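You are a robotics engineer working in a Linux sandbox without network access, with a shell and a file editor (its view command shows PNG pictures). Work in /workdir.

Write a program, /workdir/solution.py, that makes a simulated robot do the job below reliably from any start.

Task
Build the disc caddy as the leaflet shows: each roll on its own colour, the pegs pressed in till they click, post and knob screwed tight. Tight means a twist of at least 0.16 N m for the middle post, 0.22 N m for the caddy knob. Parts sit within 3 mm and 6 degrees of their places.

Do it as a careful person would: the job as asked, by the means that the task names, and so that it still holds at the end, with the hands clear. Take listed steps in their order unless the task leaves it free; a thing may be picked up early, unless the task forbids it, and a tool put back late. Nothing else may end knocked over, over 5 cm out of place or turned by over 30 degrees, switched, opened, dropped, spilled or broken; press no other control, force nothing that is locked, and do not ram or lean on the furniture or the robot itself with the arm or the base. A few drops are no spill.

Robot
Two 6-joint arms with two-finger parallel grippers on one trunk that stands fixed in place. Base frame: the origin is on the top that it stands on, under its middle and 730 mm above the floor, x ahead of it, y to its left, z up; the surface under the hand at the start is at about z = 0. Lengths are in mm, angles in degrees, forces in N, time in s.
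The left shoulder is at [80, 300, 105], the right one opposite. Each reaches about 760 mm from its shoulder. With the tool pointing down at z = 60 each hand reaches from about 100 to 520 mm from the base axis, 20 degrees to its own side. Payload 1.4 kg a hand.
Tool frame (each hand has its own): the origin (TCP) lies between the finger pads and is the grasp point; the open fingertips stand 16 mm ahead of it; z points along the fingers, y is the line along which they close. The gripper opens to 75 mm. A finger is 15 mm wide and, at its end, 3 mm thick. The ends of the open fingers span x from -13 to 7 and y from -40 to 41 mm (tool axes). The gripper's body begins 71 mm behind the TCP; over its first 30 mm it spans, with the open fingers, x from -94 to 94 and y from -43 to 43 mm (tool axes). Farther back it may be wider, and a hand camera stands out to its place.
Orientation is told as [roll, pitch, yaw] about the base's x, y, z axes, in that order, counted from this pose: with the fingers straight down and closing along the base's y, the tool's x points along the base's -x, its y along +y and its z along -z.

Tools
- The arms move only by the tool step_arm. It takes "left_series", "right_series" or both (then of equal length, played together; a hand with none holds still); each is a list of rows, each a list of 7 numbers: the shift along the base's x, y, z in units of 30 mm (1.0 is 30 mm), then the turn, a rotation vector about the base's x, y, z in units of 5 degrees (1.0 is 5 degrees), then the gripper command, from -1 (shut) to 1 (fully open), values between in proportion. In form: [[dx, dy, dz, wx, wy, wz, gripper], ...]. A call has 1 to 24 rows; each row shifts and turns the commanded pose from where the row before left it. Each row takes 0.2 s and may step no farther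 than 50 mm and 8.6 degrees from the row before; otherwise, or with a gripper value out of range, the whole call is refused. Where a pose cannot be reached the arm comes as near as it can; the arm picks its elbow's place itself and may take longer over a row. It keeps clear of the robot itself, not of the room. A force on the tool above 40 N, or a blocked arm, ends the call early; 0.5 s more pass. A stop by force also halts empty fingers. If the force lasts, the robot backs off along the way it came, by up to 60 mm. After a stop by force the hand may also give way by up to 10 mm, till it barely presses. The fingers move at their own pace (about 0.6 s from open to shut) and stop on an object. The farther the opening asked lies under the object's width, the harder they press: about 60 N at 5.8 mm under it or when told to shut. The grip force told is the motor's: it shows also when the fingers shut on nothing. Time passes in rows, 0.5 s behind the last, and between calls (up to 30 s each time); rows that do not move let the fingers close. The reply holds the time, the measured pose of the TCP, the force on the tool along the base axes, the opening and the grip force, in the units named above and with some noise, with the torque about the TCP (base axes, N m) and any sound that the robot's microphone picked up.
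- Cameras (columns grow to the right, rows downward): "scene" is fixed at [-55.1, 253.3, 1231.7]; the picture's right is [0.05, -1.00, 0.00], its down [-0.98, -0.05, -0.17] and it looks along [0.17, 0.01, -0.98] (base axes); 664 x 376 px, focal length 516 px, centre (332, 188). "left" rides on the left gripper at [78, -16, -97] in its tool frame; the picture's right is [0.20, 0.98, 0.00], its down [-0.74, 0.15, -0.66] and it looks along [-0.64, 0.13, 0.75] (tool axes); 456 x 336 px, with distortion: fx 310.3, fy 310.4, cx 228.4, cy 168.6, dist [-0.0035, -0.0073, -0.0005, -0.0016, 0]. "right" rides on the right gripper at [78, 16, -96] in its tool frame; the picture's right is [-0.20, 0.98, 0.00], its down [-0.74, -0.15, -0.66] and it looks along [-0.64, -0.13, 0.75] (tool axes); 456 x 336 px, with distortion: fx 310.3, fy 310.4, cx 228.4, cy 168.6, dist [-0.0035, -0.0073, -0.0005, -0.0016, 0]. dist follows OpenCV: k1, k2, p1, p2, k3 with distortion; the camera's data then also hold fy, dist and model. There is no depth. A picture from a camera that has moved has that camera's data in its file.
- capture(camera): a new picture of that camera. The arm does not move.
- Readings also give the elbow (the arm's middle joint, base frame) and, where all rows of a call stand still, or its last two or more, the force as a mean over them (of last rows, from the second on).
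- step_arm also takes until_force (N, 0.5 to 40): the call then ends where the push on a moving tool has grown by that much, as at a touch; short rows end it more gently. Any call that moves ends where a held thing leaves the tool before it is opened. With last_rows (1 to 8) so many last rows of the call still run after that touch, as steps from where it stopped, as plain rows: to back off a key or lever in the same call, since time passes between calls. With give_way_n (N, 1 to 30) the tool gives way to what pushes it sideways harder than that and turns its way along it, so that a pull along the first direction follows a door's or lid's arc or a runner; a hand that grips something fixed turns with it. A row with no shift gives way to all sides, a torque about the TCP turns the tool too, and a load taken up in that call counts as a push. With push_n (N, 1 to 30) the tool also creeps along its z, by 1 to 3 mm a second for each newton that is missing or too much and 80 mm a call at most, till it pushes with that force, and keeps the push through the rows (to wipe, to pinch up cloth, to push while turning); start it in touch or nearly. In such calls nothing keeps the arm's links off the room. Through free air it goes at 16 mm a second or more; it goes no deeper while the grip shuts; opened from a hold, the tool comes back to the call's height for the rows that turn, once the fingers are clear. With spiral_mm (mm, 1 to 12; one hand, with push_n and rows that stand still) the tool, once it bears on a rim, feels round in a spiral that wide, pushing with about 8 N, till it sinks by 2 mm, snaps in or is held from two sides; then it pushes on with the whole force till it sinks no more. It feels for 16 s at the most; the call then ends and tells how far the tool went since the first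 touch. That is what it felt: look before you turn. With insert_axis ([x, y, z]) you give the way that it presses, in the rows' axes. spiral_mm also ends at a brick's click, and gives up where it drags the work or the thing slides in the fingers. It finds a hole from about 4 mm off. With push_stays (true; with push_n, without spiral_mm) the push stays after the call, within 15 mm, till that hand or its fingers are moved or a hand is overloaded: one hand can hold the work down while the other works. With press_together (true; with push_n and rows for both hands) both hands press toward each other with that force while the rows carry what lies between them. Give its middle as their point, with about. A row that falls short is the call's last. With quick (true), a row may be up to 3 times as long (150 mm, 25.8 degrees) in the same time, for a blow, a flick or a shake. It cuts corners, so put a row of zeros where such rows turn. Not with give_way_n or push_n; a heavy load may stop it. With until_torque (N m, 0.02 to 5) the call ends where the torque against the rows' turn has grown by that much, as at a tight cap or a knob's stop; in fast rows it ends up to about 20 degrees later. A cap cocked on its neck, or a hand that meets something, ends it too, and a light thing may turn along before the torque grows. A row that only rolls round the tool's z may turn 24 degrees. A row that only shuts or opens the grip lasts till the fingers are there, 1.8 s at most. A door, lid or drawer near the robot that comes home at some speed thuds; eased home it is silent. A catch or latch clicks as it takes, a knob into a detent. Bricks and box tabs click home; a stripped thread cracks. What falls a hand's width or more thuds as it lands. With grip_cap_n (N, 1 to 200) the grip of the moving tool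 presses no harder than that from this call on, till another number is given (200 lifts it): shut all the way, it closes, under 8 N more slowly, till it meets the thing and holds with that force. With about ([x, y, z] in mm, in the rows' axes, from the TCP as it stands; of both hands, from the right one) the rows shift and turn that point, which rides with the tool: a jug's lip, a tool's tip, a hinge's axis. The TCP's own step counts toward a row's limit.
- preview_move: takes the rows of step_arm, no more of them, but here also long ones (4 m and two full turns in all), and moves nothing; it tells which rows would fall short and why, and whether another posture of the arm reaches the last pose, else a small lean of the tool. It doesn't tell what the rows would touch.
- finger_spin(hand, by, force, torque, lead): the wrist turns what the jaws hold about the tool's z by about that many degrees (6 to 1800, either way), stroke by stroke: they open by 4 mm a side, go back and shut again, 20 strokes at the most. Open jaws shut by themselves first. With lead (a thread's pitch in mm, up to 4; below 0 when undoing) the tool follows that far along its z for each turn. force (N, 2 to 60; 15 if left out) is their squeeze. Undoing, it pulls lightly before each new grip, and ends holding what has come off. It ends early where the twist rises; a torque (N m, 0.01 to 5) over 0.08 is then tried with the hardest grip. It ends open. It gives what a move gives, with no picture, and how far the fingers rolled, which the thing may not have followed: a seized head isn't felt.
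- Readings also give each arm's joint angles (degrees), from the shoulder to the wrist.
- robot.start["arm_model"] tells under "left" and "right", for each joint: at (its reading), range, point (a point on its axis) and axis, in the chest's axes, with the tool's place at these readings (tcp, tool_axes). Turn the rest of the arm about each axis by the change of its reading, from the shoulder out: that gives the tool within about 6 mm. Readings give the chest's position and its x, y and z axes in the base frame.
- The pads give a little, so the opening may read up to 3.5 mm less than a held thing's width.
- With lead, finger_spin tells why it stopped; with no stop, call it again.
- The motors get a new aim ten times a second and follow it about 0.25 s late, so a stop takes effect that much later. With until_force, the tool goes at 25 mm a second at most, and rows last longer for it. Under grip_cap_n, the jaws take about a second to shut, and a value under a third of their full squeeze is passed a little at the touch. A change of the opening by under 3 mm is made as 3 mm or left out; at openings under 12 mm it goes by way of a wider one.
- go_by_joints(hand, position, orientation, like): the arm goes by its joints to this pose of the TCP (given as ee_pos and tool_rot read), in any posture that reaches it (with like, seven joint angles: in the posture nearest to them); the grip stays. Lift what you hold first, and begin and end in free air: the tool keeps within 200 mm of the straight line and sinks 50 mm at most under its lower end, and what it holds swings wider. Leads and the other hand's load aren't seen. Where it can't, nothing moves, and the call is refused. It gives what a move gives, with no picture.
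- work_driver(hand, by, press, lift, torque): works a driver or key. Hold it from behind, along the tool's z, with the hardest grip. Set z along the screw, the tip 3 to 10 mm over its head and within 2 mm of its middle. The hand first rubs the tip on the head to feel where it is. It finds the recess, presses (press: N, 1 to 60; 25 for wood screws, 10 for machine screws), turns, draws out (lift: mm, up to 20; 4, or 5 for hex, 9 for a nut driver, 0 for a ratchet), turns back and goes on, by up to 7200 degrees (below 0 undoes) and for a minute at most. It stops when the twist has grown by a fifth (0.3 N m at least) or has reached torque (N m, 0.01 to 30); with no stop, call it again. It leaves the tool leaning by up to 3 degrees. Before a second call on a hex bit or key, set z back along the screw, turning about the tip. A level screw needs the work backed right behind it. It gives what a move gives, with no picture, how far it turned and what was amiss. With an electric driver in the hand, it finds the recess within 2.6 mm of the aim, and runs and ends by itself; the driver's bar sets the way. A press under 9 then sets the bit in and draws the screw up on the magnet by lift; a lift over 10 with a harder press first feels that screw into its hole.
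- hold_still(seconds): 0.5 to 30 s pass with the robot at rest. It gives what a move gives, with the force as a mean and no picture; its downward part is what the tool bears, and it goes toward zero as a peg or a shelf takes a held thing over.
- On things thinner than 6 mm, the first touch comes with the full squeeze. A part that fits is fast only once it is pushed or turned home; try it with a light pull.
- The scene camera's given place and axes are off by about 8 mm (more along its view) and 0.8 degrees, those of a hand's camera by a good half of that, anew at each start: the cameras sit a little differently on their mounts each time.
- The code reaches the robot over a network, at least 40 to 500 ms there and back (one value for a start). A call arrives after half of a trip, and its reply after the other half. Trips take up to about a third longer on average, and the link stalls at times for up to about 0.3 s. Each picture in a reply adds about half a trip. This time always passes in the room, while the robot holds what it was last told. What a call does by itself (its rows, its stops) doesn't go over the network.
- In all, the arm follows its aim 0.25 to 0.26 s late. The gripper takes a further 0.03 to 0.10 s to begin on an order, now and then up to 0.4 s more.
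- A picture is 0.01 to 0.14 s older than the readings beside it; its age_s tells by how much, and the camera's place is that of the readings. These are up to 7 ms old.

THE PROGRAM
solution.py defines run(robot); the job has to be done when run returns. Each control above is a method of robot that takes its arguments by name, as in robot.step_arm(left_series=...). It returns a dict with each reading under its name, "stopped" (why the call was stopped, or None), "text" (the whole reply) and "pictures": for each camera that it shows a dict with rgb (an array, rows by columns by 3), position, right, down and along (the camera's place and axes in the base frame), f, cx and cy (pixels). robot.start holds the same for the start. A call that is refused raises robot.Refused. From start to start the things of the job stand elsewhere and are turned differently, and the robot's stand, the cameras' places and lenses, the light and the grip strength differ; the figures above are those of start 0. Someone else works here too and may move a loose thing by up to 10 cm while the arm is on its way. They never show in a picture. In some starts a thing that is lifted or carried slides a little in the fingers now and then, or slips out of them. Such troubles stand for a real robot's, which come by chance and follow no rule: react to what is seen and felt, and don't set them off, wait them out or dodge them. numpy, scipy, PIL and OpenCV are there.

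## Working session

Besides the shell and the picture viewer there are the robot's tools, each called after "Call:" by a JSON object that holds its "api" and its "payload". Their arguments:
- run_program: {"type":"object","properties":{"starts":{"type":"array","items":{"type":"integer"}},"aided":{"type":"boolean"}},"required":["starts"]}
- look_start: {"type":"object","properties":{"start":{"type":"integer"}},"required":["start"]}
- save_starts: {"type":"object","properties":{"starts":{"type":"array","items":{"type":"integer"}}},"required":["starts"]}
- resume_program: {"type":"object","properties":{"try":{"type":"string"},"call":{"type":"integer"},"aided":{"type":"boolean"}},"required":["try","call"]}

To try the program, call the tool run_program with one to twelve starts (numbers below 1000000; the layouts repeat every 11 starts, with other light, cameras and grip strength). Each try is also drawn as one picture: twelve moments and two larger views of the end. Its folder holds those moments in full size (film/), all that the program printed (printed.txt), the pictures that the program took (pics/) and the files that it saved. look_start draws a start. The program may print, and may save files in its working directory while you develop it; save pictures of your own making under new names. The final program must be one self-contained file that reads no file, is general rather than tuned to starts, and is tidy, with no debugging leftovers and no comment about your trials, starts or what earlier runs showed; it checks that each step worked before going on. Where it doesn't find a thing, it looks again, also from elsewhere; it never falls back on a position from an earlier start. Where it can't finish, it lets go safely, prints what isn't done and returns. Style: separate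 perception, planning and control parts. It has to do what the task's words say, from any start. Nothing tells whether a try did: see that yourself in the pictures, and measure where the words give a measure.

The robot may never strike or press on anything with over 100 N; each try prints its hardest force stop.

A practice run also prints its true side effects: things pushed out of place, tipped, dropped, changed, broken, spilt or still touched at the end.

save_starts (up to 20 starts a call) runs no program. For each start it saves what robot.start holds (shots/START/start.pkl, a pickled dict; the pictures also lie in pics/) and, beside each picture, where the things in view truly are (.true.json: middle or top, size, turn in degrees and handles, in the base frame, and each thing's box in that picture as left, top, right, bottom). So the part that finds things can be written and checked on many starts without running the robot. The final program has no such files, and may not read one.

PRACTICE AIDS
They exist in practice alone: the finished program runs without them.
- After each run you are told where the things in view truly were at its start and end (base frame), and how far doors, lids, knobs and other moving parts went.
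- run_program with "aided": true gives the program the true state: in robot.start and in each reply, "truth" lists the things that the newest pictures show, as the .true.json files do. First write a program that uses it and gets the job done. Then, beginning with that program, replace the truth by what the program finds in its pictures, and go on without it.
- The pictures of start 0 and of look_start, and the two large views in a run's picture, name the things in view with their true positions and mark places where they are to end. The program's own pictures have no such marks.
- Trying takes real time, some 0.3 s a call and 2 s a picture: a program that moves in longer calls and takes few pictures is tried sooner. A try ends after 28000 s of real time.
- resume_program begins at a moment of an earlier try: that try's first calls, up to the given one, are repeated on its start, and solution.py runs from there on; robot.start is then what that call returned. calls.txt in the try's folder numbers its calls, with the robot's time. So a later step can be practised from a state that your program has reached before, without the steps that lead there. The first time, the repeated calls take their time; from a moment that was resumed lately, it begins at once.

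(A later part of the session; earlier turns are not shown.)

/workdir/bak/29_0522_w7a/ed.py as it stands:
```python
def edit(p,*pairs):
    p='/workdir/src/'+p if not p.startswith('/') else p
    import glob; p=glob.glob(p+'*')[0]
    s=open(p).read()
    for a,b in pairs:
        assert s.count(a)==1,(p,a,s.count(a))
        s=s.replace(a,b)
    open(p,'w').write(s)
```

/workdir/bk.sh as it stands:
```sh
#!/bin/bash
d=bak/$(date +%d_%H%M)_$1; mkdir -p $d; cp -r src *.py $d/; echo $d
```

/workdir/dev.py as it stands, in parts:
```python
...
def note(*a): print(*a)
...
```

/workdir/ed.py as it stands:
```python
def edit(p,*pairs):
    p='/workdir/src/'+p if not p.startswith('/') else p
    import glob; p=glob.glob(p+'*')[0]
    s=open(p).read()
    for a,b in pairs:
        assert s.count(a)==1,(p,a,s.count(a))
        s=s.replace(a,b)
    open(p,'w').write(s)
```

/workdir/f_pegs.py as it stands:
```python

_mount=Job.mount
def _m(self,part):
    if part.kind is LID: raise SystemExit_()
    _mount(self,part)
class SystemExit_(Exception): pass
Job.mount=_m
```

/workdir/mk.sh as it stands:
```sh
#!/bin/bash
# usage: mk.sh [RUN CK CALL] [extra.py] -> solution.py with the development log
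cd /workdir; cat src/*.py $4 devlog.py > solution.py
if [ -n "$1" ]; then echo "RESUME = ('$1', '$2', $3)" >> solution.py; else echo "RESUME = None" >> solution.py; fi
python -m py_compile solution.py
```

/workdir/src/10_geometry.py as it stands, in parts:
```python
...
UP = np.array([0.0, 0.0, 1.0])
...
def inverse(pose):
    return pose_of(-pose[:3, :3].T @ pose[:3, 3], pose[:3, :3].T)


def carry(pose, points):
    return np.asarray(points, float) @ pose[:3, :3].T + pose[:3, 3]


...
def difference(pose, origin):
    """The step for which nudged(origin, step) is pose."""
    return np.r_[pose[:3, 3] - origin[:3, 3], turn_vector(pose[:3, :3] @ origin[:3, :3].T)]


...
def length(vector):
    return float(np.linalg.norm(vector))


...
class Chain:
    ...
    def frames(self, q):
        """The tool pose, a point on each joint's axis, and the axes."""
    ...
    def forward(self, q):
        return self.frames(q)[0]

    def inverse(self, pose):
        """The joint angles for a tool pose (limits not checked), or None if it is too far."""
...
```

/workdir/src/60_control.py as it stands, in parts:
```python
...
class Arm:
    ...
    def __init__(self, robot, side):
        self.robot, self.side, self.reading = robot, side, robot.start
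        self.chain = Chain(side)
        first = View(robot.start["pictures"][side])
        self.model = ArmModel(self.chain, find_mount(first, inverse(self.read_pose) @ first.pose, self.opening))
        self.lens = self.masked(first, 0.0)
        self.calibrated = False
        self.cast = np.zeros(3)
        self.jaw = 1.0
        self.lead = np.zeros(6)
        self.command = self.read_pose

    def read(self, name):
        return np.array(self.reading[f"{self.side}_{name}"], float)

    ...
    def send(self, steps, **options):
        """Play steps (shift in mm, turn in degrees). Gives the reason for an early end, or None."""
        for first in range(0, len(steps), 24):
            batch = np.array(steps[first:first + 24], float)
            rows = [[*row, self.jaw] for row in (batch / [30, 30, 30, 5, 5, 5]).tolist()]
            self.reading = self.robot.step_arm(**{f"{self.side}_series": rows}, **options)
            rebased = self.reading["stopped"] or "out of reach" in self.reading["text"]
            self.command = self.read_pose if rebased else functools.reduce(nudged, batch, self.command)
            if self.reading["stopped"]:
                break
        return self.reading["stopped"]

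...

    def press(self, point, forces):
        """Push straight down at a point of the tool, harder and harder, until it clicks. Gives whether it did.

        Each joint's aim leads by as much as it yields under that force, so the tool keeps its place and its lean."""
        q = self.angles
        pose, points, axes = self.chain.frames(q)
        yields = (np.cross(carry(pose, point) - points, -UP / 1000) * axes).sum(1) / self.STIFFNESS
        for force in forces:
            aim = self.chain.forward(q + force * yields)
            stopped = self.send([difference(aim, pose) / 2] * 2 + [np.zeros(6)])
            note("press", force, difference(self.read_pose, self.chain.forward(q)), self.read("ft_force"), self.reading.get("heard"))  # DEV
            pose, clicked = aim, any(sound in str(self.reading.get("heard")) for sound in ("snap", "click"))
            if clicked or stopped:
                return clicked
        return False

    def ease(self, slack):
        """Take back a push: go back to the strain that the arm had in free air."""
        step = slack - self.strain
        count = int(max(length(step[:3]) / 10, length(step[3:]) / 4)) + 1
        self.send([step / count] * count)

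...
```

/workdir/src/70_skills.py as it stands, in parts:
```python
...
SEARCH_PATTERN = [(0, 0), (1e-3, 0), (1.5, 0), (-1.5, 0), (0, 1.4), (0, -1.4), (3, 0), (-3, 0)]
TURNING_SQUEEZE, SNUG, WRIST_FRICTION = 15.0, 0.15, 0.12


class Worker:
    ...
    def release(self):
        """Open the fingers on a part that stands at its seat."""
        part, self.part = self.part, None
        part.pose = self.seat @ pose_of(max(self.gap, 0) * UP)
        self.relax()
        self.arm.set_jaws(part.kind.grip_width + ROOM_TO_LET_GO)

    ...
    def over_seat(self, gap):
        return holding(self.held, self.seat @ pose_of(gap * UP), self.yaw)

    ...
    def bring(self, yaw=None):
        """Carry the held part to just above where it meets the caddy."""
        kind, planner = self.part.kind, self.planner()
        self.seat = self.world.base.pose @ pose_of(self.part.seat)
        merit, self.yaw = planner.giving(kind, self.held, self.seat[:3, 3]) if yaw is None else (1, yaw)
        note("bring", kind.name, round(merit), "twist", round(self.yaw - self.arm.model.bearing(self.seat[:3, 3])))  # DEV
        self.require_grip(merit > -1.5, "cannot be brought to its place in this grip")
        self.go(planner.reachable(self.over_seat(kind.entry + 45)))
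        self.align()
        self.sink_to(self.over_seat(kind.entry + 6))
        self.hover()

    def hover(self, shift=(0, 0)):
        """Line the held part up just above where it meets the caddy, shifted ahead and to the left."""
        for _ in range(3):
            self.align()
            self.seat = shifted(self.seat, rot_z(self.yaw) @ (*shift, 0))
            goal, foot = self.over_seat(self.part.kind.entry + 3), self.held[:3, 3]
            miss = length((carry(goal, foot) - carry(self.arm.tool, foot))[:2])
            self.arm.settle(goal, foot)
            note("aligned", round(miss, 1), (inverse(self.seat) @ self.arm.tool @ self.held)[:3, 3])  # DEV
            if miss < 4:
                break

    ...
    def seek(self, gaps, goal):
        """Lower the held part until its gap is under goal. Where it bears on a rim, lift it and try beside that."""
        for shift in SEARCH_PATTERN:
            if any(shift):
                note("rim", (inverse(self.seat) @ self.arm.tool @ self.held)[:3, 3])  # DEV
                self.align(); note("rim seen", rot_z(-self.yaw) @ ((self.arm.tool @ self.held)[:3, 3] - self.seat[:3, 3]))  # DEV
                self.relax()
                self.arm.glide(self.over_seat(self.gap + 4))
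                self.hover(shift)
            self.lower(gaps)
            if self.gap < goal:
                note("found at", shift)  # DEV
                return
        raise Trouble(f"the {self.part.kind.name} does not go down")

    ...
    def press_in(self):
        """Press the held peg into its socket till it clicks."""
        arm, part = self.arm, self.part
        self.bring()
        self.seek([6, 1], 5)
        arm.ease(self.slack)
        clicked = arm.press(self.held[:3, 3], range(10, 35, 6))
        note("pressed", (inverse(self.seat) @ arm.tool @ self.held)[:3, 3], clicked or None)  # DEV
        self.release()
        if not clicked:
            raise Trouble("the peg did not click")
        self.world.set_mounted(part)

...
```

```bash
cd /workdir && python - <<'E'
from ed import edit
s=open('src/60_control.py').read()
a=s.index('    def press(self'); b=s.index('    def ease(self')
s=s[:a]+'''    def press(self, point, forces):
        """Push straight down at a point of the tool, harder and harder, until a click is heard or the tool gives way.

        Each joint's aim leads by as much as it yields under that force, so the tool keeps its place and its lean."""
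        q = self.angles
        start, points, axes = self.chain.frames(q)
        yields = (np.cross(carry(start, point) - points, -UP / 1000) * axes).sum(1) / self.STIFFNESS
        aims = [self.chain.forward(q + force * yields) for force in (0, *forces)]
        for before, after in zip(aims, aims[1:]):
            stopped = self.send([difference(after, before) / 2] * 2 + [np.zeros(6)])
            moved = difference(self.read_pose, start)
            note("press", moved, self.read("ft_force"), self.clicked)  # DEV
            if self.clicked or stopped or length(moved[:2]) > 5 or moved[2] < -14:
                break

'''+s[b:]
open('src/60_control.py','w').write(s)
edit('60',("""            rebased = self.reading["stopped"]""","""            self.clicked |= any(sound in str(self.reading.get("heard")) for sound in ("snap", "click"))
            rebased = self.reading["stopped"]"""),
("        self.calibrated = False\n","        self.calibrated = self.clicked = False\n"))
edit('70',("""        self.seek([6, 1], 5)
        arm.ease(self.slack)
        clicked = arm.press(self.held[:3, 3], range(10, 35, 6))
        note("pressed", (inverse(self.seat) @ arm.tool @ self.held)[:3, 3], clicked or None)  # DEV
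        self.release()
        if not clicked:
""","""        arm.clicked = False
        self.seek([3], PEG_IN_HOLE)
        arm.ease(self.slack)
        arm.press(self.held[:3, 3], range(9, 35, 5))
        note("pressed", (inverse(self.seat) @ arm.tool @ self.held)[:3, 3], arm.clicked or None)  # DEV
        if arm.clicked or self.gap < PEG_IN_HOLE - 3:
            self.release()
        if not arm.clicked:
"""),
("TURNING_SQUEEZE, SNUG, WRIST_FRICTION = 15.0, 0.15, 0.12\n","TURNING_SQUEEZE, SNUG, WRIST_FRICTION = 15.0, 0.15, 0.12\nPEG_IN_HOLE = 8.3\n"),
("kind.entry + 6))","kind.entry + 7))"),
("self.part.kind.entry + 3)","self.part.kind.entry + 4.5)"),
("self.over_seat(self.gap + 4))","self.over_seat(self.gap + 5))"))
E
cat > pk.sh <<'E'
#!/bin/bash
grep -E 'bring|\] rim|found at|\] press |TROUBLE|Error|\] down|snap' runs/$1/notes.txt | python3 -c "
import sys,re
line='';n=0;g=''
for l in sys.stdin:
    l=l.split('] ',1)[-1].strip(); l=re.sub(r' +\]',']',re.sub(r'\[ +','[',re.sub(' +',' ',l)))
    if l.startswith('bring'): print(line); line=l.split()[-4]+' tw'+l.split()[-1]; n=0
    elif l.startswith('down'): g=l.split('[')[1].split()[-1].strip(']')
    elif l.startswith('rim seen'): line+=' R'+g+l[9:]
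    elif l.startswith('rim'): pass
    elif l.startswith('found'): line+=' in'+g
    elif l.startswith('!'): line+=' SNAP%d'%(n+1 if ' in' in line else 0)
    elif l.startswith('press'):
        n+=1
        if 'True' in l or n>4: line+=' | '+l[6:]
    else: line+=' '+l
print(line)" | grep -E "${2:-.}"
E
./mk.sh 035_start18 6 280 f_pegs.py
```

```text
(no output)
```

Call:
{"api": "resume_program", "payload": {"try": "035_start18", "call": 280}}

```text
start 18: the program ran to its end; ended at 443 s after 1 calls; force stops 0; side effects: none; picture: runs/038_start18/film.png
truly, at the start (base frame, mm): caddy base middle [281.0, 265.0, 18.0], turned -92.0 degrees; disc roll middle [305.0, 21.0, 24.0], turned 81.0 degrees; disc roll middle [94.0, 136.0, 24.0], turned 126.0 degrees; disc roll middle [303.0, 98.0, 24.0], turned 82.0 degrees; disc roll middle [195.0, -8.0, 24.0], turned 98.0 degrees; disc roll middle [392.0, 84.0, 24.0], turned 108.0 degrees; caddy lid middle [406.0, 522.0, 13.0], turned 89.0 degrees; brass collar middle [399.0, 4.0, 8.0], turned 110.0 degrees; guide peg middle [208.0, 626.0, 48.0], turned 69.0 degrees; guide peg middle [194.0, 589.0, 48.0], turned 69.0 degrees; guide peg middle [180.0, 552.0, 48.0], turned 69.0 degrees; guide peg middle [165.0, 514.0, 48.0], turned 69.0 degrees; guide peg middle [151.0, 477.0, 48.0], turned 69.0 degrees; guide peg middle [253.0, 609.0, 48.0], turned 69.0 degrees; guide peg middle [239.0, 572.0, 48.0], turned 69.0 degrees; guide peg middle [224.0, 534.0, 48.0], turned 69.0 degrees
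truly, at the end (base frame, mm): caddy base middle [281.0, 265.0, 18.0], turned -92.0 degrees; disc roll middle [224.0, 267.0, 46.0], turned -1.0 degrees; disc roll middle [262.0, 211.0, 46.0], turned 173.0 degrees; disc roll middle [327.0, 231.0, 46.0], turned 127.0 degrees; disc roll middle [329.0, 297.0, 46.0], turned 165.0 degrees; disc roll middle [265.0, 320.0, 46.0], turned -152.0 degrees; caddy lid middle [406.0, 522.0, 13.0], turned 89.0 degrees; brass collar middle [399.0, 4.0, 8.0], turned 110.0 degrees; guide peg middle [208.0, 626.0, 48.0], turned 69.0 degrees; guide peg middle [194.0, 589.0, 48.0], turned 69.0 degrees; guide peg middle [180.0, 552.0, 48.0], turned 69.0 degrees; guide peg middle [253.0, 609.0, 48.0], turned 69.0 degrees; guide peg middle [239.0, 572.0, 48.0], turned 69.0 degrees; guide peg middle [224.0, 534.0, 48.0], turned 69.0 degrees; guide peg middle [210.0, 497.0, 48.0], turned 69.0 degrees; middle post middle [281.0, 265.0, 94.0], turned -160.0 degrees
.get("heard")) for sound in ("snap", "click"))
    ^^^^^^^^^^^^
AttributeError: 'Arm' object has no attribute 'clicked'
```

```bash
cd /workdir && ./pk.sh $(ls runs | tail -1); ./mk.sh 035_start20 6 337 f_pegs.py
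```

```text
 self.clicked |= any(sound in str(self.reading.get("heard")) for sound in ("snap", "click")) AttributeError: 'Arm' object has no attribute 'clicked'
```

Call:
{"api": "resume_program", "payload": {"try": "035_start20", "call": 337}}

```text
start 20: the program ran to its end; ended at 599 s after 1 calls; force stops 0; side effects: none; picture: runs/039_start20/film.png
truly, at the start (base frame, mm): caddy base middle [260.0, 47.0, 18.0], turned -88.0 degrees; disc roll middle [294.0, -179.0, 24.0], turned 75.0 degrees; disc roll middle [154.0, -114.0, 24.0], turned 102.0 degrees; disc roll middle [291.0, -107.0, 24.0], turned 88.0 degrees; disc roll middle [168.0, -195.0, 24.0], turned 83.0 degrees; disc roll middle [396.0, -104.0, 24.0], turned 94.0 degrees; caddy lid middle [482.0, 301.0, 13.0], turned 99.0 degrees; brass collar middle [375.0, -166.0, 8.0], turned 85.0 degrees; guide peg middle [189.0, 338.0, 48.0], turned 74.0 degrees; guide peg middle [177.0, 299.0, 48.0], turned 74.0 degrees; guide peg middle [166.0, 261.0, 48.0], turned 74.0 degrees; guide peg middle [155.0, 222.0, 48.0], turned 74.0 degrees; guide peg middle [246.0, 362.0, 48.0], turned 74.0 degrees; guide peg middle [235.0, 324.0, 48.0], turned 74.0 degrees; guide peg middle [223.0, 286.0, 48.0], turned 74.0 degrees; guide peg middle [212.0, 247.0, 48.0], turned 74.0 degrees
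truly, at the end (base frame, mm): caddy base middle [260.0, 47.0, 18.0], turned -88.0 degrees; disc roll middle [203.0, 45.0, 46.0], turned 134.0 degrees; disc roll middle [245.0, -9.0, 46.0], turned 110.0 degrees; disc roll middle [309.0, 14.0, 46.0], turned 75.0 degrees; disc roll middle [306.0, 83.0, 46.0], turned 55.0 degrees; disc roll middle [242.0, 101.0, 46.0], turned 41.0 degrees; caddy lid middle [482.0, 301.0, 13.0], turned 99.0 degrees; brass collar middle [375.0, -166.0, 8.0], turned 85.0 degrees; guide peg middle [189.0, 338.0, 48.0], turned 74.0 degrees; guide peg middle [177.0, 299.0, 48.0], turned 74.0 degrees; guide peg middle [166.0, 261.0, 48.0], turned 74.0 degrees; guide peg middle [155.0, 222.0, 48.0], turned 74.0 degrees; guide peg middle [246.0, 362.0, 48.0], turned 74.0 degrees; guide peg middle [235.0, 324.0, 48.0], turned 74.0 degrees; guide peg middle [223.0, 286.0, 48.0], turned 74.0 degrees; guide peg middle [212.0, 247.0, 48.0], turned 74.0 degrees
.get("heard")) for sound in ("snap", "click"))
    ^^^^^^^^^^^^
AttributeError: 'Arm' object has no attribute 'clicked'
```

```bash
cd /workdir && ./pk.sh $(ls runs | tail -1)
```

```text
 self.clicked |= any(sound in str(self.reading.get("heard")) for sound in ("snap", "click")) AttributeError: 'Arm' object has no attribute 'clicked'
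```

```bash
cd /workdir && echo "Arm.clicked=False" >> f_pegs.py && ./mk.sh 035_start18 6 280 f_pegs.py
```

```text
(no output)
```

Call:
{"api": "resume_program", "payload": {"try": "035_start18", "call": 280}}

```text
start 18: the program ran to its end; ended at 803 s after 285 calls; force stops 0; side effects: none; picture: runs/040_start18/film.png
truly, at the start (base frame, mm): caddy base middle [281.0, 265.0, 18.0], turned -92.0 degrees; disc roll middle [305.0, 21.0, 24.0], turned 81.0 degrees; disc roll middle [94.0, 136.0, 24.0], turned 126.0 degrees; disc roll middle [303.0, 98.0, 24.0], turned 82.0 degrees; disc roll middle [195.0, -8.0, 24.0], turned 98.0 degrees; disc roll middle [392.0, 84.0, 24.0], turned 108.0 degrees; caddy lid middle [406.0, 522.0, 13.0], turned 89.0 degrees; brass collar middle [399.0, 4.0, 8.0], turned 110.0 degrees; guide peg middle [208.0, 626.0, 48.0], turned 69.0 degrees; guide peg middle [194.0, 589.0, 48.0], turned 69.0 degrees; guide peg middle [180.0, 552.0, 48.0], turned 69.0 degrees; guide peg middle [165.0, 514.0, 48.0], turned 69.0 degrees; guide peg middle [151.0, 477.0, 48.0], turned 69.0 degrees; guide peg middle [253.0, 609.0, 48.0], turned 69.0 degrees; guide peg middle [239.0, 572.0, 48.0], turned 69.0 degrees; guide peg middle [224.0, 534.0, 48.0], turned 69.0 degrees
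truly, at the end (base frame, mm): caddy base middle [281.0, 265.0, 18.0], turned -92.0 degrees; disc roll middle [224.0, 267.0, 46.0], turned -1.0 degrees; disc roll middle [262.0, 211.0, 46.0], turned 173.0 degrees; disc roll middle [327.0, 231.0, 46.0], turned 127.0 degrees; disc roll middle [329.0, 297.0, 46.0], turned 165.0 degrees; disc roll middle [265.0, 320.0, 46.0], turned -152.0 degrees; caddy lid middle [406.0, 522.0, 13.0], turned 89.0 degrees; brass collar middle [399.0, 4.0, 8.0], turned 110.0 degrees; guide peg middle [365.0, 293.0, 64.0], turned 81.0 degrees; guide peg middle [333.0, 194.0, 64.0], turned 2.0 degrees; guide peg middle [229.0, 194.0, 64.0], turned -29.0 degrees; guide peg middle [197.0, 292.0, 64.0], turned -63.0 degrees; guide peg middle [281.0, 353.0, 64.0], turned 11.0 degrees; guide peg middle [363.0, 232.0, 65.0], turned 53.0 degrees; guide peg middle [275.0, 177.0, 64.0], turned -20.0 degrees; guide peg middle [195.0, 244.0, 64.0], turned 68.0 degrees
 in _m
    if part.kind is LID: raise SystemExit_()
                         ^^^^^^^^^^^^^^^^^^^
<run_path>.SystemExit_
```

```bash
cd /workdir && ./pk.sh $(ls runs | tail -1); ./mk.sh 035_start20 6 337 f_pegs.py
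```

```text
peg tw-5 in8. SNAP2 | [0.5 -0.2 -7.1 0.05 0.3 0.] [-0.6 1. 7.6] True
peg tw15 in7.48 SNAP3 | [0.4 0.8 -7.1 -0. 0.4 -0.] [-0.2 -1.2 14.8] True
peg tw0 in6.41 SNAP3 | [0.9 0.3 -8.5 0.24 0.55 -0.2] [0.6 -0.6 14.5] True
peg tw0 in6.93 SNAP5 | [-0.2 0.1 -10.7 0.57 0.7 -0.1] [0. -0.7 18.2] True
peg tw0 in7.06 SNAP5 | [0.5 -0.6 -9.7 0.35 0.49 -0.3] [-0.8 -0.5 20.6] True
peg tw80 in6.92 SNAP4 | [-0.3 1.9 -9.4 0.5 0.87 0.29] [-0.4 -0.5 15.6] True
peg tw-65 in6.8 SNAP4 | [-0.4 -1.3 -8. -0.17 0.79 -0.32] [0.7 -0.7 16.6] True
peg tw-30 in5.22 SNAP3 | [0.5 -0.6 -6.8 -0.19 0.38 -0.11] [0.4 0.5 14.] True
peg tw-10 R10.15[2.64 -0.48 10.49] in6.09 SNAP2 | [0.9 0.1 -7.1 -0.12 0.5 0.3] [-0.8 -0.3 10.9] True
peg tw0 in5.67 SNAP3 | [0.8 0.2 -9.1 -0.05 0.6 -0.2] [-1.6 0.3 13.4] True
```

Call:
{"api": "resume_program", "payload": {"try": "035_start20", "call": 337}}

```text
start 20: the program ran to its end; ended at 1177 s after 416 calls; force stops 0; side effects: none; picture: runs/041_start20/film.png
truly, at the start (base frame, mm): caddy base middle [260.0, 47.0, 18.0], turned -88.0 degrees; disc roll middle [294.0, -179.0, 24.0], turned 75.0 degrees; disc roll middle [154.0, -114.0, 24.0], turned 102.0 degrees; disc roll middle [291.0, -107.0, 24.0], turned 88.0 degrees; disc roll middle [168.0, -195.0, 24.0], turned 83.0 degrees; disc roll middle [396.0, -104.0, 24.0], turned 94.0 degrees; caddy lid middle [482.0, 301.0, 13.0], turned 99.0 degrees; brass collar middle [375.0, -166.0, 8.0], turned 85.0 degrees; guide peg middle [189.0, 338.0, 48.0], turned 74.0 degrees; guide peg middle [177.0, 299.0, 48.0], turned 74.0 degrees; guide peg middle [166.0, 261.0, 48.0], turned 74.0 degrees; guide peg middle [155.0, 222.0, 48.0], turned 74.0 degrees; guide peg middle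 [246.0, 362.0, 48.0], turned 74.0 degrees; guide peg middle [235.0, 324.0, 48.0], turned 74.0 degrees; guide peg middle [223.0, 286.0, 48.0], turned 74.0 degrees; guide peg middle [212.0, 247.0, 48.0], turned 74.0 degrees
truly, at the end (base frame, mm): caddy base middle [260.0, 47.0, 18.0], turned -88.0 degrees; disc roll middle [203.0, 45.0, 46.0], turned 134.0 degrees; disc roll middle [245.0, -9.0, 46.0], turned 110.0 degrees; disc roll middle [309.0, 14.0, 46.0], turned 75.0 degrees; disc roll middle [306.0, 83.0, 46.0], turned 55.0 degrees; disc roll middle [242.0, 101.0, 46.0], turned 42.0 degrees; caddy lid middle [482.0, 301.0, 13.0], turned 99.0 degrees; brass collar middle [375.0, -166.0, 8.0], turned 85.0 degrees; guide peg middle [343.0, 80.0, 64.0], turned -44.0 degrees; guide peg middle [317.0, -21.0, 64.0], turned 13.0 degrees; guide peg middle [213.0, -28.0, 64.0], turned -36.0 degrees; guide peg middle [175.0, 69.0, 64.0], turned -31.0 degrees; guide peg middle [255.0, 135.0, 65.0], turned 118.0 degrees; guide peg middle [344.0, 19.0, 64.0], turned -104.0 degrees; guide peg middle [176.0, 20.0, 64.0], turned -19.0 degrees; guide peg middle [209.0, 119.0, 64.0], turned 36.0 degrees
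Trouble: the peg does not go down
 in _m
    if part.kind is LID: raise SystemExit_()
                         ^^^^^^^^^^^^^^^^^^^
<run_path>.SystemExit_
```

```bash
cd /workdir && ./pk.sh $(ls runs | tail -1)
```

```text
peg tw-20 R8.66[-1.15 0.14 9.57] in7.38 SNAP3 | [0.8 -0.4 -10.2 0.01 0.36 0.09] [-0.3 -0.3 12.8] True
peg tw-110 R8.93[-2.58 0.99 9.36] R12.02[0.37 0.05 9.99] R9.69[2.77 -0.46 9.87] in7.55 SNAP5 | [-3.9 1.2 -14.1 0.97 1.91 -0.13] [1.5 -0.7 23.7] True
peg tw-30 in7.42 SNAP2 | [-0.7 -0.5 -9.3 0.62 0.59 -0.09] [-0.5 -0.4 10.5] True
peg tw0 in7.58 SNAP4 | [-0.5 0.1 -12.3 0.99 0.48 0.02] [-0.5 0.5 18.2] True
peg tw0 in6.87 SNAP5 | [-0.4 -1. -11.8 1.26 0.38 0.01] [0.6 -1.1 24.] True
peg tw0 in4.97 SNAP3 | [-1. -1.2 -8.4 0.54 0.01 -0.2] [1.7 -0.8 14.5] True
peg tw0 in6.36 SNAP5 | [0.2 -1.1 -10.6 0.58 0.18 0.1] [0.5 -0.5 22.1] True
peg tw40 R12.31[0.26 0.75 12.51] R11.55[0.75 -1.15 12.02] R11.81[1.96 0.7 11.95] R8.7[-2.67 -0.67 9.39] R12.01[2.11 1.4 14.1] R12.55[-1.09 -2.13 12.4] R12.21[4.41 0.64 12.64] TROUBLE the peg does not go down
peg tw35 R10.46[0.59 -0.95 10.82] R10.4[-0.1 1.34 10.5] R10.55[1.58 -1.63 10.79] in7.41 SNAP5 | [0.8 -0.2 -8.9 1.03 0.34 -0.17] [-0.3 0.8 21.] True
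peg tw0 in5.21 SNAP2 | [0.3 -0.4 -6.1 0.33 0.24 -0.1] [0.5 0.9 10.4] True
peg tw0 in7.58 SNAP3 | [1.3 0.2 -9.7 0.49 0.51 0.1] [-0.5 -0.4 11.2] True
```

```bash
cd /workdir && ./bk.sh w8a; wc -l src/*.py && cat mk.sh && cat src/00_head.py src/10_geometry.py src/20_vision.py
```

```text
bak/29_0735_w8a
    14 src/00_head.py
   238 src/10_geometry.py
   243 src/20_vision.py
    87 src/25_search.py
   172 src/30_models.py
    67 src/33_room.py
   310 src/35_world.py
   295 src/50_planning.py
   167 src/60_control.py
   339 src/70_skills.py
   170 src/80_job.py
  2102 total
#!/bin/bash
# usage: mk.sh [RUN CK CALL] [extra.py] -> solution.py with the development log
cd /workdir; cat src/*.py $4 devlog.py > solution.py
if [ -n "$1" ]; then echo "RESUME = ('$1', '$2', $3)" >> solution.py; else echo "RESUME = None" >> solution.py; fi
python -m py_compile solution.py
"""Build the disc caddy: post, five rolls, ten pegs, lid, collar, knob."""

import copy
import functools
import itertools
import math
from dataclasses import dataclass, field

import cv2
import numpy as np
from scipy.optimize import least_squares
from scipy.spatial.transform import Rotation


# ======================================================================================
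# Geometry and kinematics (mm, degrees; a pose is a 4 x 4 matrix)
# ======================================================================================

UP = np.array([0.0, 0.0, 1.0])
TOOL_DOWN = np.diag([-1.0, 1.0, -1.0])
JOINT_RANGE = np.array([[-148, 173], [-88, 118], [2, 175], [-88, 88], [2, 178], [-118, 118]], float)
UPPER_ARM, FOREARM, WRIST = 264.0, np.array([245.0, 0.0, 60.0]), 74.0
WRIST_TO_TCP = np.array([-44.05, 0.0, -166.3])


def rot_x(angle):
    c, s = math.cos(math.radians(angle)), math.sin(math.radians(angle))
    return np.array([[1, 0, 0], [0, c, -s], [0, s, c]])


def rot_y(angle):
    c, s = math.cos(math.radians(angle)), math.sin(math.radians(angle))
    return np.array([[c, 0, s], [0, 1, 0], [-s, 0, c]])


def rot_z(angle):
    c, s = math.cos(math.radians(angle)), math.sin(math.radians(angle))
    return np.array([[c, -s, 0], [s, c, 0], [0, 0, 1]])


def turn(rotvec):
    return cv2.Rodrigues(np.radians(np.asarray(rotvec, float)))[0]


def turn_vector(rotation):
    return Rotation.from_matrix(rotation).as_rotvec(degrees=True)


def pose_of(position=(0, 0, 0), rotation=None):
    pose = np.eye(4)
    pose[:3, 3] = position
    if rotation is not None:
        pose[:3, :3] = rotation
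    return pose


def inverse(pose):
    return pose_of(-pose[:3, :3].T @ pose[:3, 3], pose[:3, :3].T)


def carry(pose, points):
    return np.asarray(points, float) @ pose[:3, :3].T + pose[:3, 3]


def shifted(pose, shift):
    return pose_of(pose[:3, 3] + shift, pose[:3, :3])


def raised(pose, height):
    return shifted(pose, height * UP)


def nudged(pose, step):
    """The pose shifted by step[:3] and turned about its own origin by step[3:]."""
    return pose_of(pose[:3, 3] + step[:3], turn(step[3:]) @ pose[:3, :3])


def difference(pose, origin):
    """The step for which nudged(origin, step) is pose."""
    return np.r_[pose[:3, 3] - origin[:3, 3], turn_vector(pose[:3, :3] @ origin[:3, :3].T)]


def swung(pose, centre, rotation):
    """The pose turned about a point."""
    return pose_of(centre + rotation @ (pose[:3, 3] - centre), rotation @ pose[:3, :3])


def length(vector):
    return float(np.linalg.norm(vector))


def unit(vectors):
    vectors = np.asarray(vectors, float)
    return vectors / np.maximum(np.linalg.norm(vectors, axis=-1, keepdims=True), 1e-9)


def heading(vector):
    return math.degrees(math.atan2(vector[1], vector[0]))


def polar(radius, angle):
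    return radius * rot_z(angle)[:, 0]


def lean_of(pose):
    """The angle between the z axis of a pose and the vertical."""
    return math.degrees(math.acos(np.clip(pose[2, 2], -1, 1)))


def tool_pose(position, yaw, pitch=0.0):
    """A tool that closes level, faces along yaw, and whose fingers point ahead by pitch."""
    return pose_of(position, rot_z(yaw) @ rot_y(-pitch) @ TOOL_DOWN)


def yaw_of(tool):
    return heading(tool[:3, 1]) - 90


class Chain:
    """The nominal kinematics of one arm."""

    def __init__(self, side):
        self.sign = 1.0 if side == "left" else -1.0
        self.foot = np.array([60.0, 300.0 * self.sign, 105.0])

    def frames(self, q):
        """The tool pose, a point on each joint's axis, and the axes."""
        s = self.sign
        r1 = rot_z(-s * q[0])
        r4 = r1 @ rot_y(q[1] + q[2] + q[3] - 180)
        r5 = r4 @ rot_x(s * (q[4] - 90))
        r6 = r5 @ rot_z(s * q[5])
        shoulder = self.foot + 20 * r1[:, 0]
        elbow = shoulder + r1 @ rot_y(q[1])[:, 2] * UPPER_ARM
        wrist = elbow + r1 @ rot_y(q[1] + q[2] - 90) @ FOREARM
        hub = wrist - WRIST * r4[:, 2]
        points = np.array([self.foot, shoulder, elbow, wrist, hub, hub])
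        axes = np.array([-s * UP, r1[:, 1], r1[:, 1], r1[:, 1], s * r4[:, 0], s * r5[:, 2]])
        return pose_of(hub + r6 @ WRIST_TO_TCP, r6 @ TOOL_DOWN), points, axes

    def forward(self, q):
        return self.frames(q)[0]

    def inverse(self, pose):
        """The joint angles for a tool pose (limits not checked), or None if it is too far."""
        r6 = pose[:3, :3] @ TOOL_DOWN
        hub = pose[:3, 3] - r6 @ WRIST_TO_TCP - self.foot
        swing = heading(hub)
        m = rot_z(-swing) @ r6
        pitch = math.degrees(math.atan2(m[0, 2], m[2, 2]))
        roll = -math.degrees(math.asin(np.clip(m[1, 2], -1, 1)))
        spin = math.degrees(math.atan2(m[1, 0], m[1, 1]))
        out, _, up = rot_z(-swing) @ hub + WRIST * rot_y(pitch)[:, 2] - [20, 0, 0]
        fore = length(FOREARM)
        cosine = (out ** 2 + up ** 2 - UPPER_ARM ** 2 - fore ** 2) / (2 * UPPER_ARM * fore)
        if abs(cosine) > 1:
            return None
        bend = math.acos(cosine)
        q2 = math.degrees(math.atan2(out, up) - math.atan2(fore * math.sin(bend), UPPER_ARM + fore * cosine))
        q3 = math.degrees(bend + math.atan2(FOREARM[2], FOREARM[0]))
        s = self.sign
        return np.array([-s * swing, q2, q3, pitch + 180 - q2 - q3, 90 + s * roll, s * spin])

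    def jacobian(self, q):
        """The tool's shift (mm) and turn (degrees) for one degree of each joint."""
        pose, points, axes = self.frames(q)
        return np.vstack([np.radians(np.cross(axes, pose[:3, 3] - points)).T, axes.T])

    def weight_torques(self, q):
        """Roughly what the arm's own weight asks of each joint, in N m."""
        pose, points, axes = self.frames(q)
        torques = np.zeros(6)
        masses = [(1.4, (points[1] + points[2]) / 2, 2), (1.0, (points[2] + points[3]) / 2, 3),
                  (0.4, points[3], 3), (0.4, points[4], 4), (0.9, carry(pose, [-30, 0, -95]), 6)]
        for mass, centre, count in masses:
            lever = centre - points[:count]
            torques[:count] += 0.00981 * mass * (axes[:count, 1] * lever[:, 0] - axes[:count, 0] * lever[:, 1])
        return torques


def joint_margin(q):
    """How far the joints are from their ends and the elbow from being stretched, in degrees."""
    if q is None:
        return -90.0
    return float(min((q - JOINT_RANGE[:, 0]).min(), (JOINT_RANGE[:, 1] - q).min(), (q[2] - 30) / 2))


class ArmModel:
    """Where tool and camera truly are at given joint readings: offsets, sag, play and the camera's mount."""

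    ERROR_SPREAD = np.r_[np.full(6, 2.5), 0.2, 0.2, 1.0, 1.0, 0.2, 0.5]

    def __init__(self, chain, mount, errors=np.zeros(12), stand=np.eye(4)):
        self.chain, self.mount, self.errors, self.stand = chain, mount, errors, stand
        self.foot = carry(stand, chain.foot)

    def joint_errors(self, q):
        torques = self.chain.weight_torques(q)
        sag, play = self.errors[6:10] * torques[1:5], self.errors[10:] * np.tanh(torques[4:] / 0.04)
        return self.errors[:6] + np.r_[0, sag, 0] + np.r_[np.zeros(4), play]

    def tool(self, q):
        return self.stand @ self.chain.forward(q + self.joint_errors(q))

    def links(self, q):
        """Where shoulder and elbow are, and the pose of the wrist's motor."""
        _, points, axes = self.chain.frames(q + self.errors[:6])
        ahead, across = self.chain.sign * axes[4], axes[3]
        wrist = pose_of(points[4], np.c_[ahead, across, np.cross(ahead, across)])
        return *carry(self.stand, points[1:3]), self.stand @ wrist

    def camera(self, q):
        return self.tool(q) @ self.mount

    def angles(self, tool):
        """The readings at which the tool truly has this pose, or None."""
        q = self.chain.inverse(inverse(self.stand) @ tool)
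        return None if q is None else q - self.joint_errors(q - self.joint_errors(q))

    def margin(self, tool):
        return joint_margin(self.angles(tool))

    def bearing(self, point):
        return heading(point - self.foot)

    def shifted_to(self, seen, known):
        """This model in the frame of another arm, by one thing's pose as each of them has it."""
        return ArmModel(self.chain, self.mount, self.errors, known @ inverse(seen) @ self.stand)

    def calibrated(self, sightings):
        """The model that best explains (readings, pose of one level thing as the camera saw it) pairs.

        Also gives that thing's pose and each sighting's misfit in units of its expected noise."""
        def model_of(x):
            return ArmModel(self.chain, pose_of(x[12:15], turn(x[15:18])) @ self.mount, x[:12], self.stand)

        def level_pose(x):
            return pose_of(x[18:21], rot_z(x[21]))

        def misfits(x):
            model, pose = model_of(x), level_pose(x)
            return np.array([difference(model.camera(q) @ seen, pose) for q, seen in sightings]) / noise

        noise = np.array([0.7, 0.7, 0.4, 0.14, 0.14, 0.25])
        spread = np.r_[self.ERROR_SPREAD, np.full(3, 0.4), np.full(3, 0.3)]
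        first = self.camera(sightings[0][0]) @ sightings[0][1]
        guess = np.r_[self.errors, np.zeros(6), first[:2, 3], 0, heading(first[:3, 0])]
        x = least_squares(lambda x: np.r_[misfits(x).ravel(), x[:18] / spread, x[20] / 0.5],
                          guess, loss="soft_l1", f_scale=1.5, max_nfev=40).x
        return model_of(x), level_pose(x), abs(misfits(x)).max(1)


# ======================================================================================
# Perception: pictures, and fitting the outlines of known shapes to them
# ======================================================================================

FAINT_EDGE = 4.0
EDGE_BIAS = 0.25


def sample(image, pixels):
    """Bilinear look-up of an image at an array of (column, row) pairs."""
    flat = np.asarray(pixels, np.float32).reshape(-1, 2)
    count = len(flat)
    grid = np.pad(flat, ((0, -count % 512 + 512 * (count == 0)), (0, 0))).reshape(-1, 512, 2)
    values = cv2.remap(image, grid, None, cv2.INTER_LINEAR, borderMode=cv2.BORDER_REPLICATE)
    return values.reshape(-1, *image.shape[2:])[:count].reshape(np.shape(pixels)[:-1] + image.shape[2:])


def told_camera_pose(picture):
    u, _, vt = np.linalg.svd(np.array([picture["right"], picture["down"], picture["along"]]).T)
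    return pose_of(picture["position"], u @ vt)


class View:
    """A picture with its camera's lens and pose, and a mask of the pixels that the hand hides."""

    def __init__(self, picture, pose=None):
        self.rgb = np.asarray(picture["rgb"], np.float32)
        self.pose = told_camera_pose(picture) if pose is None else pose
        self.focal = np.array([picture["f"], picture.get("fy", picture["f"])], float)
        self.centre = np.array([picture["cx"], picture["cy"]], float)
        self.distortion = np.asarray(picture.get("dist", np.zeros(5)), float)
        self.hidden = np.zeros(self.rgb.shape[:2], np.uint8)
        self.angles, self.cast = None, np.zeros(3)

    @property
    def eye(self):
        return self.pose[:3, 3]

    def seen_from(self, pose):
        """The same picture, with another pose of its camera and nothing masked."""
        view = copy.copy(self)
        view.pose, view.hidden = pose, np.zeros_like(self.hidden)
        return view

    def tone_image(self):
        logs = np.log(cv2.GaussianBlur(self.rgb, (0, 0), 0.8) + 6)
        return logs @ np.array([[1 / 3, 1, 0.5], [1 / 3, -1, 0.5], [1 / 3, 0, -1]], np.float32)

    def tones(self, pixels):
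        """Log brightness, red over green, and yellow over blue, without the camera's cast."""
        return sample(self.tone_image, pixels) - self.cast

    def hide(self, solids):
        """Mask convex sets of points, such as the pieces of the hand."""
        for points in solids:
            pixels = self.project(points[self.local(points)[:, 2] > 5])
            if len(pixels) >= 3:
                cv2.fillConvexPoly(self.hidden, cv2.convexHull(np.round(pixels).astype(np.int32)), 1)
        self.hidden = cv2.dilate(self.hidden, np.ones((7, 7), np.uint8))

    def local(self, points):
        return (points - self.eye) @ self.pose[:3, :3]

    def project(self, points):
        local = self.local(points)
        depth = np.maximum(local[..., 2], 1.0)
        x, y = np.clip(local[..., 0] / depth, -20, 20), np.clip(local[..., 1] / depth, -20, 20)
        k1, k2, p1, p2, k3 = self.distortion
        r2 = np.minimum(x * x + y * y, 1.5)
        k = 1 + r2 * (k1 + r2 * (k2 + r2 * k3))
        bent = np.stack([x * k + 2 * p1 * x * y + p2 * (r2 + 2 * x * x),
                         y * k + 2 * p2 * x * y + p1 * (r2 + 2 * y * y)], -1)
        return bent * self.focal + self.centre

    def shows(self, pixels, border=3):
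        """Which pixels lie in the picture and are not hidden by the hand."""
        rows, columns = self.hidden.shape
        u, v = pixels[..., 0], pixels[..., 1]
        inside = (u >= border) & (u < columns - border) & (v >= border) & (v < rows - border)
        free = self.hidden[np.clip(v, 0, rows - 1).astype(int), np.clip(u, 0, columns - 1).astype(int)] == 0
        return inside & free

    def pixel_rates(self, points, normals):
        """By how many pixels each point moves along its normal for a millimetre along each axis."""
        local = self.local(points)
        scaled = normals * self.focal / local[:, 2:]
        along = -(scaled * local[:, :2]).sum(1) / local[:, 2]
        return np.c_[scaled, along] @ self.pose[:3, :3].T


def outline(view, shape, pose, others=(), spacing=3.0):
    """The visible points of a shape's outlines: place, pixel, outward normal, expected contrast."""
    found = []
    for index, piece in enumerate(shape.pieces):
        world = carry(pose, piece.points)
        ahead = view.local(world)[:, 2] > 8
        if ahead.sum() < 3:
            continue
        own, pixels = piece.points[ahead], view.project(world[ahead])
        ring = cv2.convexHull(pixels.astype(np.float32), returnPoints=False).ravel()
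        ring = np.r_[ring, ring[0]]
        edges = np.diff(pixels[ring], axis=0)
        run = np.r_[0, np.cumsum(np.linalg.norm(edges, axis=1) + 1e-9)]
        count = int(np.clip(run[-1] / spacing, 8, 400))
        stops = (np.arange(count) + 0.5) * run[-1] / count
        k = np.searchsorted(run, stops) - 1
        share = ((stops - run[k]) / (run[k + 1] - run[k]))[:, None]
        points = own[ring[k]] * (1 - share) + own[ring[k + 1]] * share
        keep = (points[:, 2] >= piece.span[0]) & (points[:, 2] <= piece.span[1])
        normals = unit(edges[k][:, ::-1] * [1, -1])
        found.append(np.c_[points, normals, np.tile(piece.contrast, (count, 1)), np.full(count, index)][keep])
    table = np.vstack(found) if found else np.zeros((0, 9))
    points = carry(pose, table[:, :3])
    pixels = view.project(points)
    keep = view.shows(pixels)
    keep[keep] = ~shape.blocks(pose, points[keep], view.eye, -0.4)
    for other in others:
        keep[keep] = ~other.shape.blocks(other.pose, points[keep], view.eye, 1.5)
    return Outline(points[keep], pixels[keep], table[keep, 3:5], table[keep, 5:8], table[keep, 8].astype(int))


@dataclass
class Outline:
    points: np.ndarray
    pixels: np.ndarray
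    normals: np.ndarray
    contrast: np.ndarray
    piece: np.ndarray


def edge_strength(steps, contrast):
    """The size of colour steps along the expected contrast, or in any colour where none is expected."""
    contrast = contrast.reshape(len(contrast), *[1] * (steps.ndim - 2), 3)
    return np.where(contrast.any(-1), (steps * contrast).sum(-1), np.linalg.norm(steps, axis=-1))


def nearest_edges(view, line, reach):
    """For each outline point, the distance in pixels to the picture's edge, and that edge's strength."""
    offsets = np.arange(-reach - 1.5, reach + 1.51, 0.5)
    across = line.pixels[:, None] + line.normals[:, None] * offsets[:, None]
    along = (line.normals[:, ::-1] * [1, -1])[:, None]
    profile = sum(sample(view.rgb, across + k * along) for k in (-1.5, -0.5, 0.5, 1.5)) / 4
    steps = (profile[:, 4:] - profile[:, :-4] + profile[:, 3:-1] - profile[:, 1:-3]) / 2
    strength, offsets = edge_strength(steps, line.contrast), offsets[2:-2]
    before, middle, after = strength[:, :-2], strength[:, 1:-1], strength[:, 2:]
    peaks = np.where((middle >= before) & (middle >= after) & (middle > 0), middle, 0)
    best = np.argmax(peaks * np.exp(-0.7 * (offsets[1:-1] / reach) ** 2), axis=1)
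    pick = np.arange(len(best)), best
    bend = np.minimum(before[pick] - 2 * middle[pick] + after[pick], -1e-6)
    return offsets[1:-1][best] + 0.25 * (before[pick] - after[pick]) / bend, peaks[pick]


@dataclass
class Fit:
    """A fitted pose, and the share and the number of outline points that agree with the picture."""
    pose: np.ndarray
    support: float
    count: int


def fit_pose(view, shape, pose, spread, others=(), reaches=(6, 4, 3, 2, 2), frame=None, start=None):
    """Fit a shape's pose to the picture's edges.

    spread is the doubt about pose, along and about the axes of frame (or the vertical through its origin)."""
    frame = pose_of(pose[:3, 3]) if frame is None else frame
    basis = np.kron(np.eye(2), frame[:3, :3].T)
    basis[:3, 3:] = frame[:3, :3].T @ np.radians(np.cross(np.eye(3), frame[:3, 3] - pose[:3, 3])).T
    prior = np.diag(np.r_[np.zeros(6), EDGE_BIAS ** -2])
    prior[:6, :6] = basis.T @ np.diag(np.asarray(spread, float) ** -2.0) @ basis
    fit = Fit(pose if start is None else start, 0.0, 0)
    for reach in reaches:
        line = outline(view, shape, fit.pose, others)
        if len(line.points) < 8:
            return Fit(pose, 0.0, 0)
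        gap, strength = nearest_edges(view, line, reach)
        rates = view.pixel_rates(line.points, line.normals)
        rates = np.c_[rates, np.radians(np.cross(line.points - fit.pose[:3, 3], rates)), np.ones(len(gap))]
        trust = np.clip((strength - FAINT_EDGE / 2) / (3 * FAINT_EDGE), 0, 1)
        drift, step = np.r_[difference(fit.pose, pose), 0], np.zeros(7)
        for tolerance in (reach / 2, reach / 3, reach / 4, reach / 4):
            weight = trust / (1 + ((gap - rates @ step) / tolerance) ** 2)
            step = np.linalg.solve(rates.T @ (rates * weight[:, None]) + prior, rates.T @ (weight * gap) - prior @ drift)
        agrees = (abs(gap - rates @ step) < 1.0) & (strength > FAINT_EDGE)
        fit = Fit(nudged(fit.pose, step[:6]), float(agrees.mean()), int(agrees.sum()))
    return fit


@dataclass
class Piece:
    """A convex set of points whose outline shows as an edge, between the heights of span."""
    points: np.ndarray
    contrast: tuple = (0.0, 0.0, 0.0)
    span: tuple = (-np.inf, np.inf)


def turned_piece(profile, centre=(0, 0), **keywords):
    """A body of revolution from (radius, height) pairs."""
    count = int(12 * math.sqrt(max(radius for radius, _ in profile)))
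    angles = np.arange(count) * 2 * np.pi / count
    rings = [np.c_[centre[0] + r * np.cos(angles), centre[1] + r * np.sin(angles), np.full(count, z)]
             for r, z in profile]
    return Piece(np.vstack(rings), **keywords)


@dataclass
class Shape:
    """Outline pieces, and cylinders (x, y, radius, bottom, top) for the solid: opaque ones and open or clear ones."""
    pieces: list
    cylinders: list = field(default_factory=list)
    see_through: list = field(default_factory=list)

    @property
    def bulk(self):
        return np.array(self.cylinders + self.see_through, float)

    def joined(self, members):
        """This shape with others that are fixed to it, given as (shape, place of its foot)."""
        pieces, cylinders = list(self.pieces), list(self.cylinders)
        for shape, place in members:
            x, y, z = place
            pieces += [Piece(piece.points + place, piece.contrast, np.add(piece.span, z)) for piece in shape.pieces]
            cylinders += [np.add(cylinder, (x, y, 0, z, z)) for cylinder in shape.cylinders]
        return Shape(pieces, cylinders, self.see_through)

    def blocks(self, pose, points, eye, grow):
        """Which points this shape hides from the eye."""
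        back = inverse(pose)
        start = carry(back, points)
        ray = carry(back, eye) - start
        rise = np.where(abs(ray[:, 2]) < 1e-6, 1e-6, ray[:, 2])
        flat = np.maximum((ray[:, :2] ** 2).sum(1), 1e-9)
        hidden = np.zeros(len(points), bool)
        for x, y, radius, bottom, top in self.cylinders:
            ends = (np.array([[bottom + 0.3], [top + min(grow, 0.5)]]) - start[:, 2]) / rise
            first, last = np.maximum(ends.min(0), 0), np.minimum(ends.max(0), 1)
            offset = start[:, :2] - [x, y]
            nearest = np.clip(-(offset * ray[:, :2]).sum(1) / flat, first, last)
            distance = np.linalg.norm(offset + nearest[:, None] * ray[:, :2], axis=1)
            hidden |= (last > first) & (distance < radius + grow)
        return hidden
```

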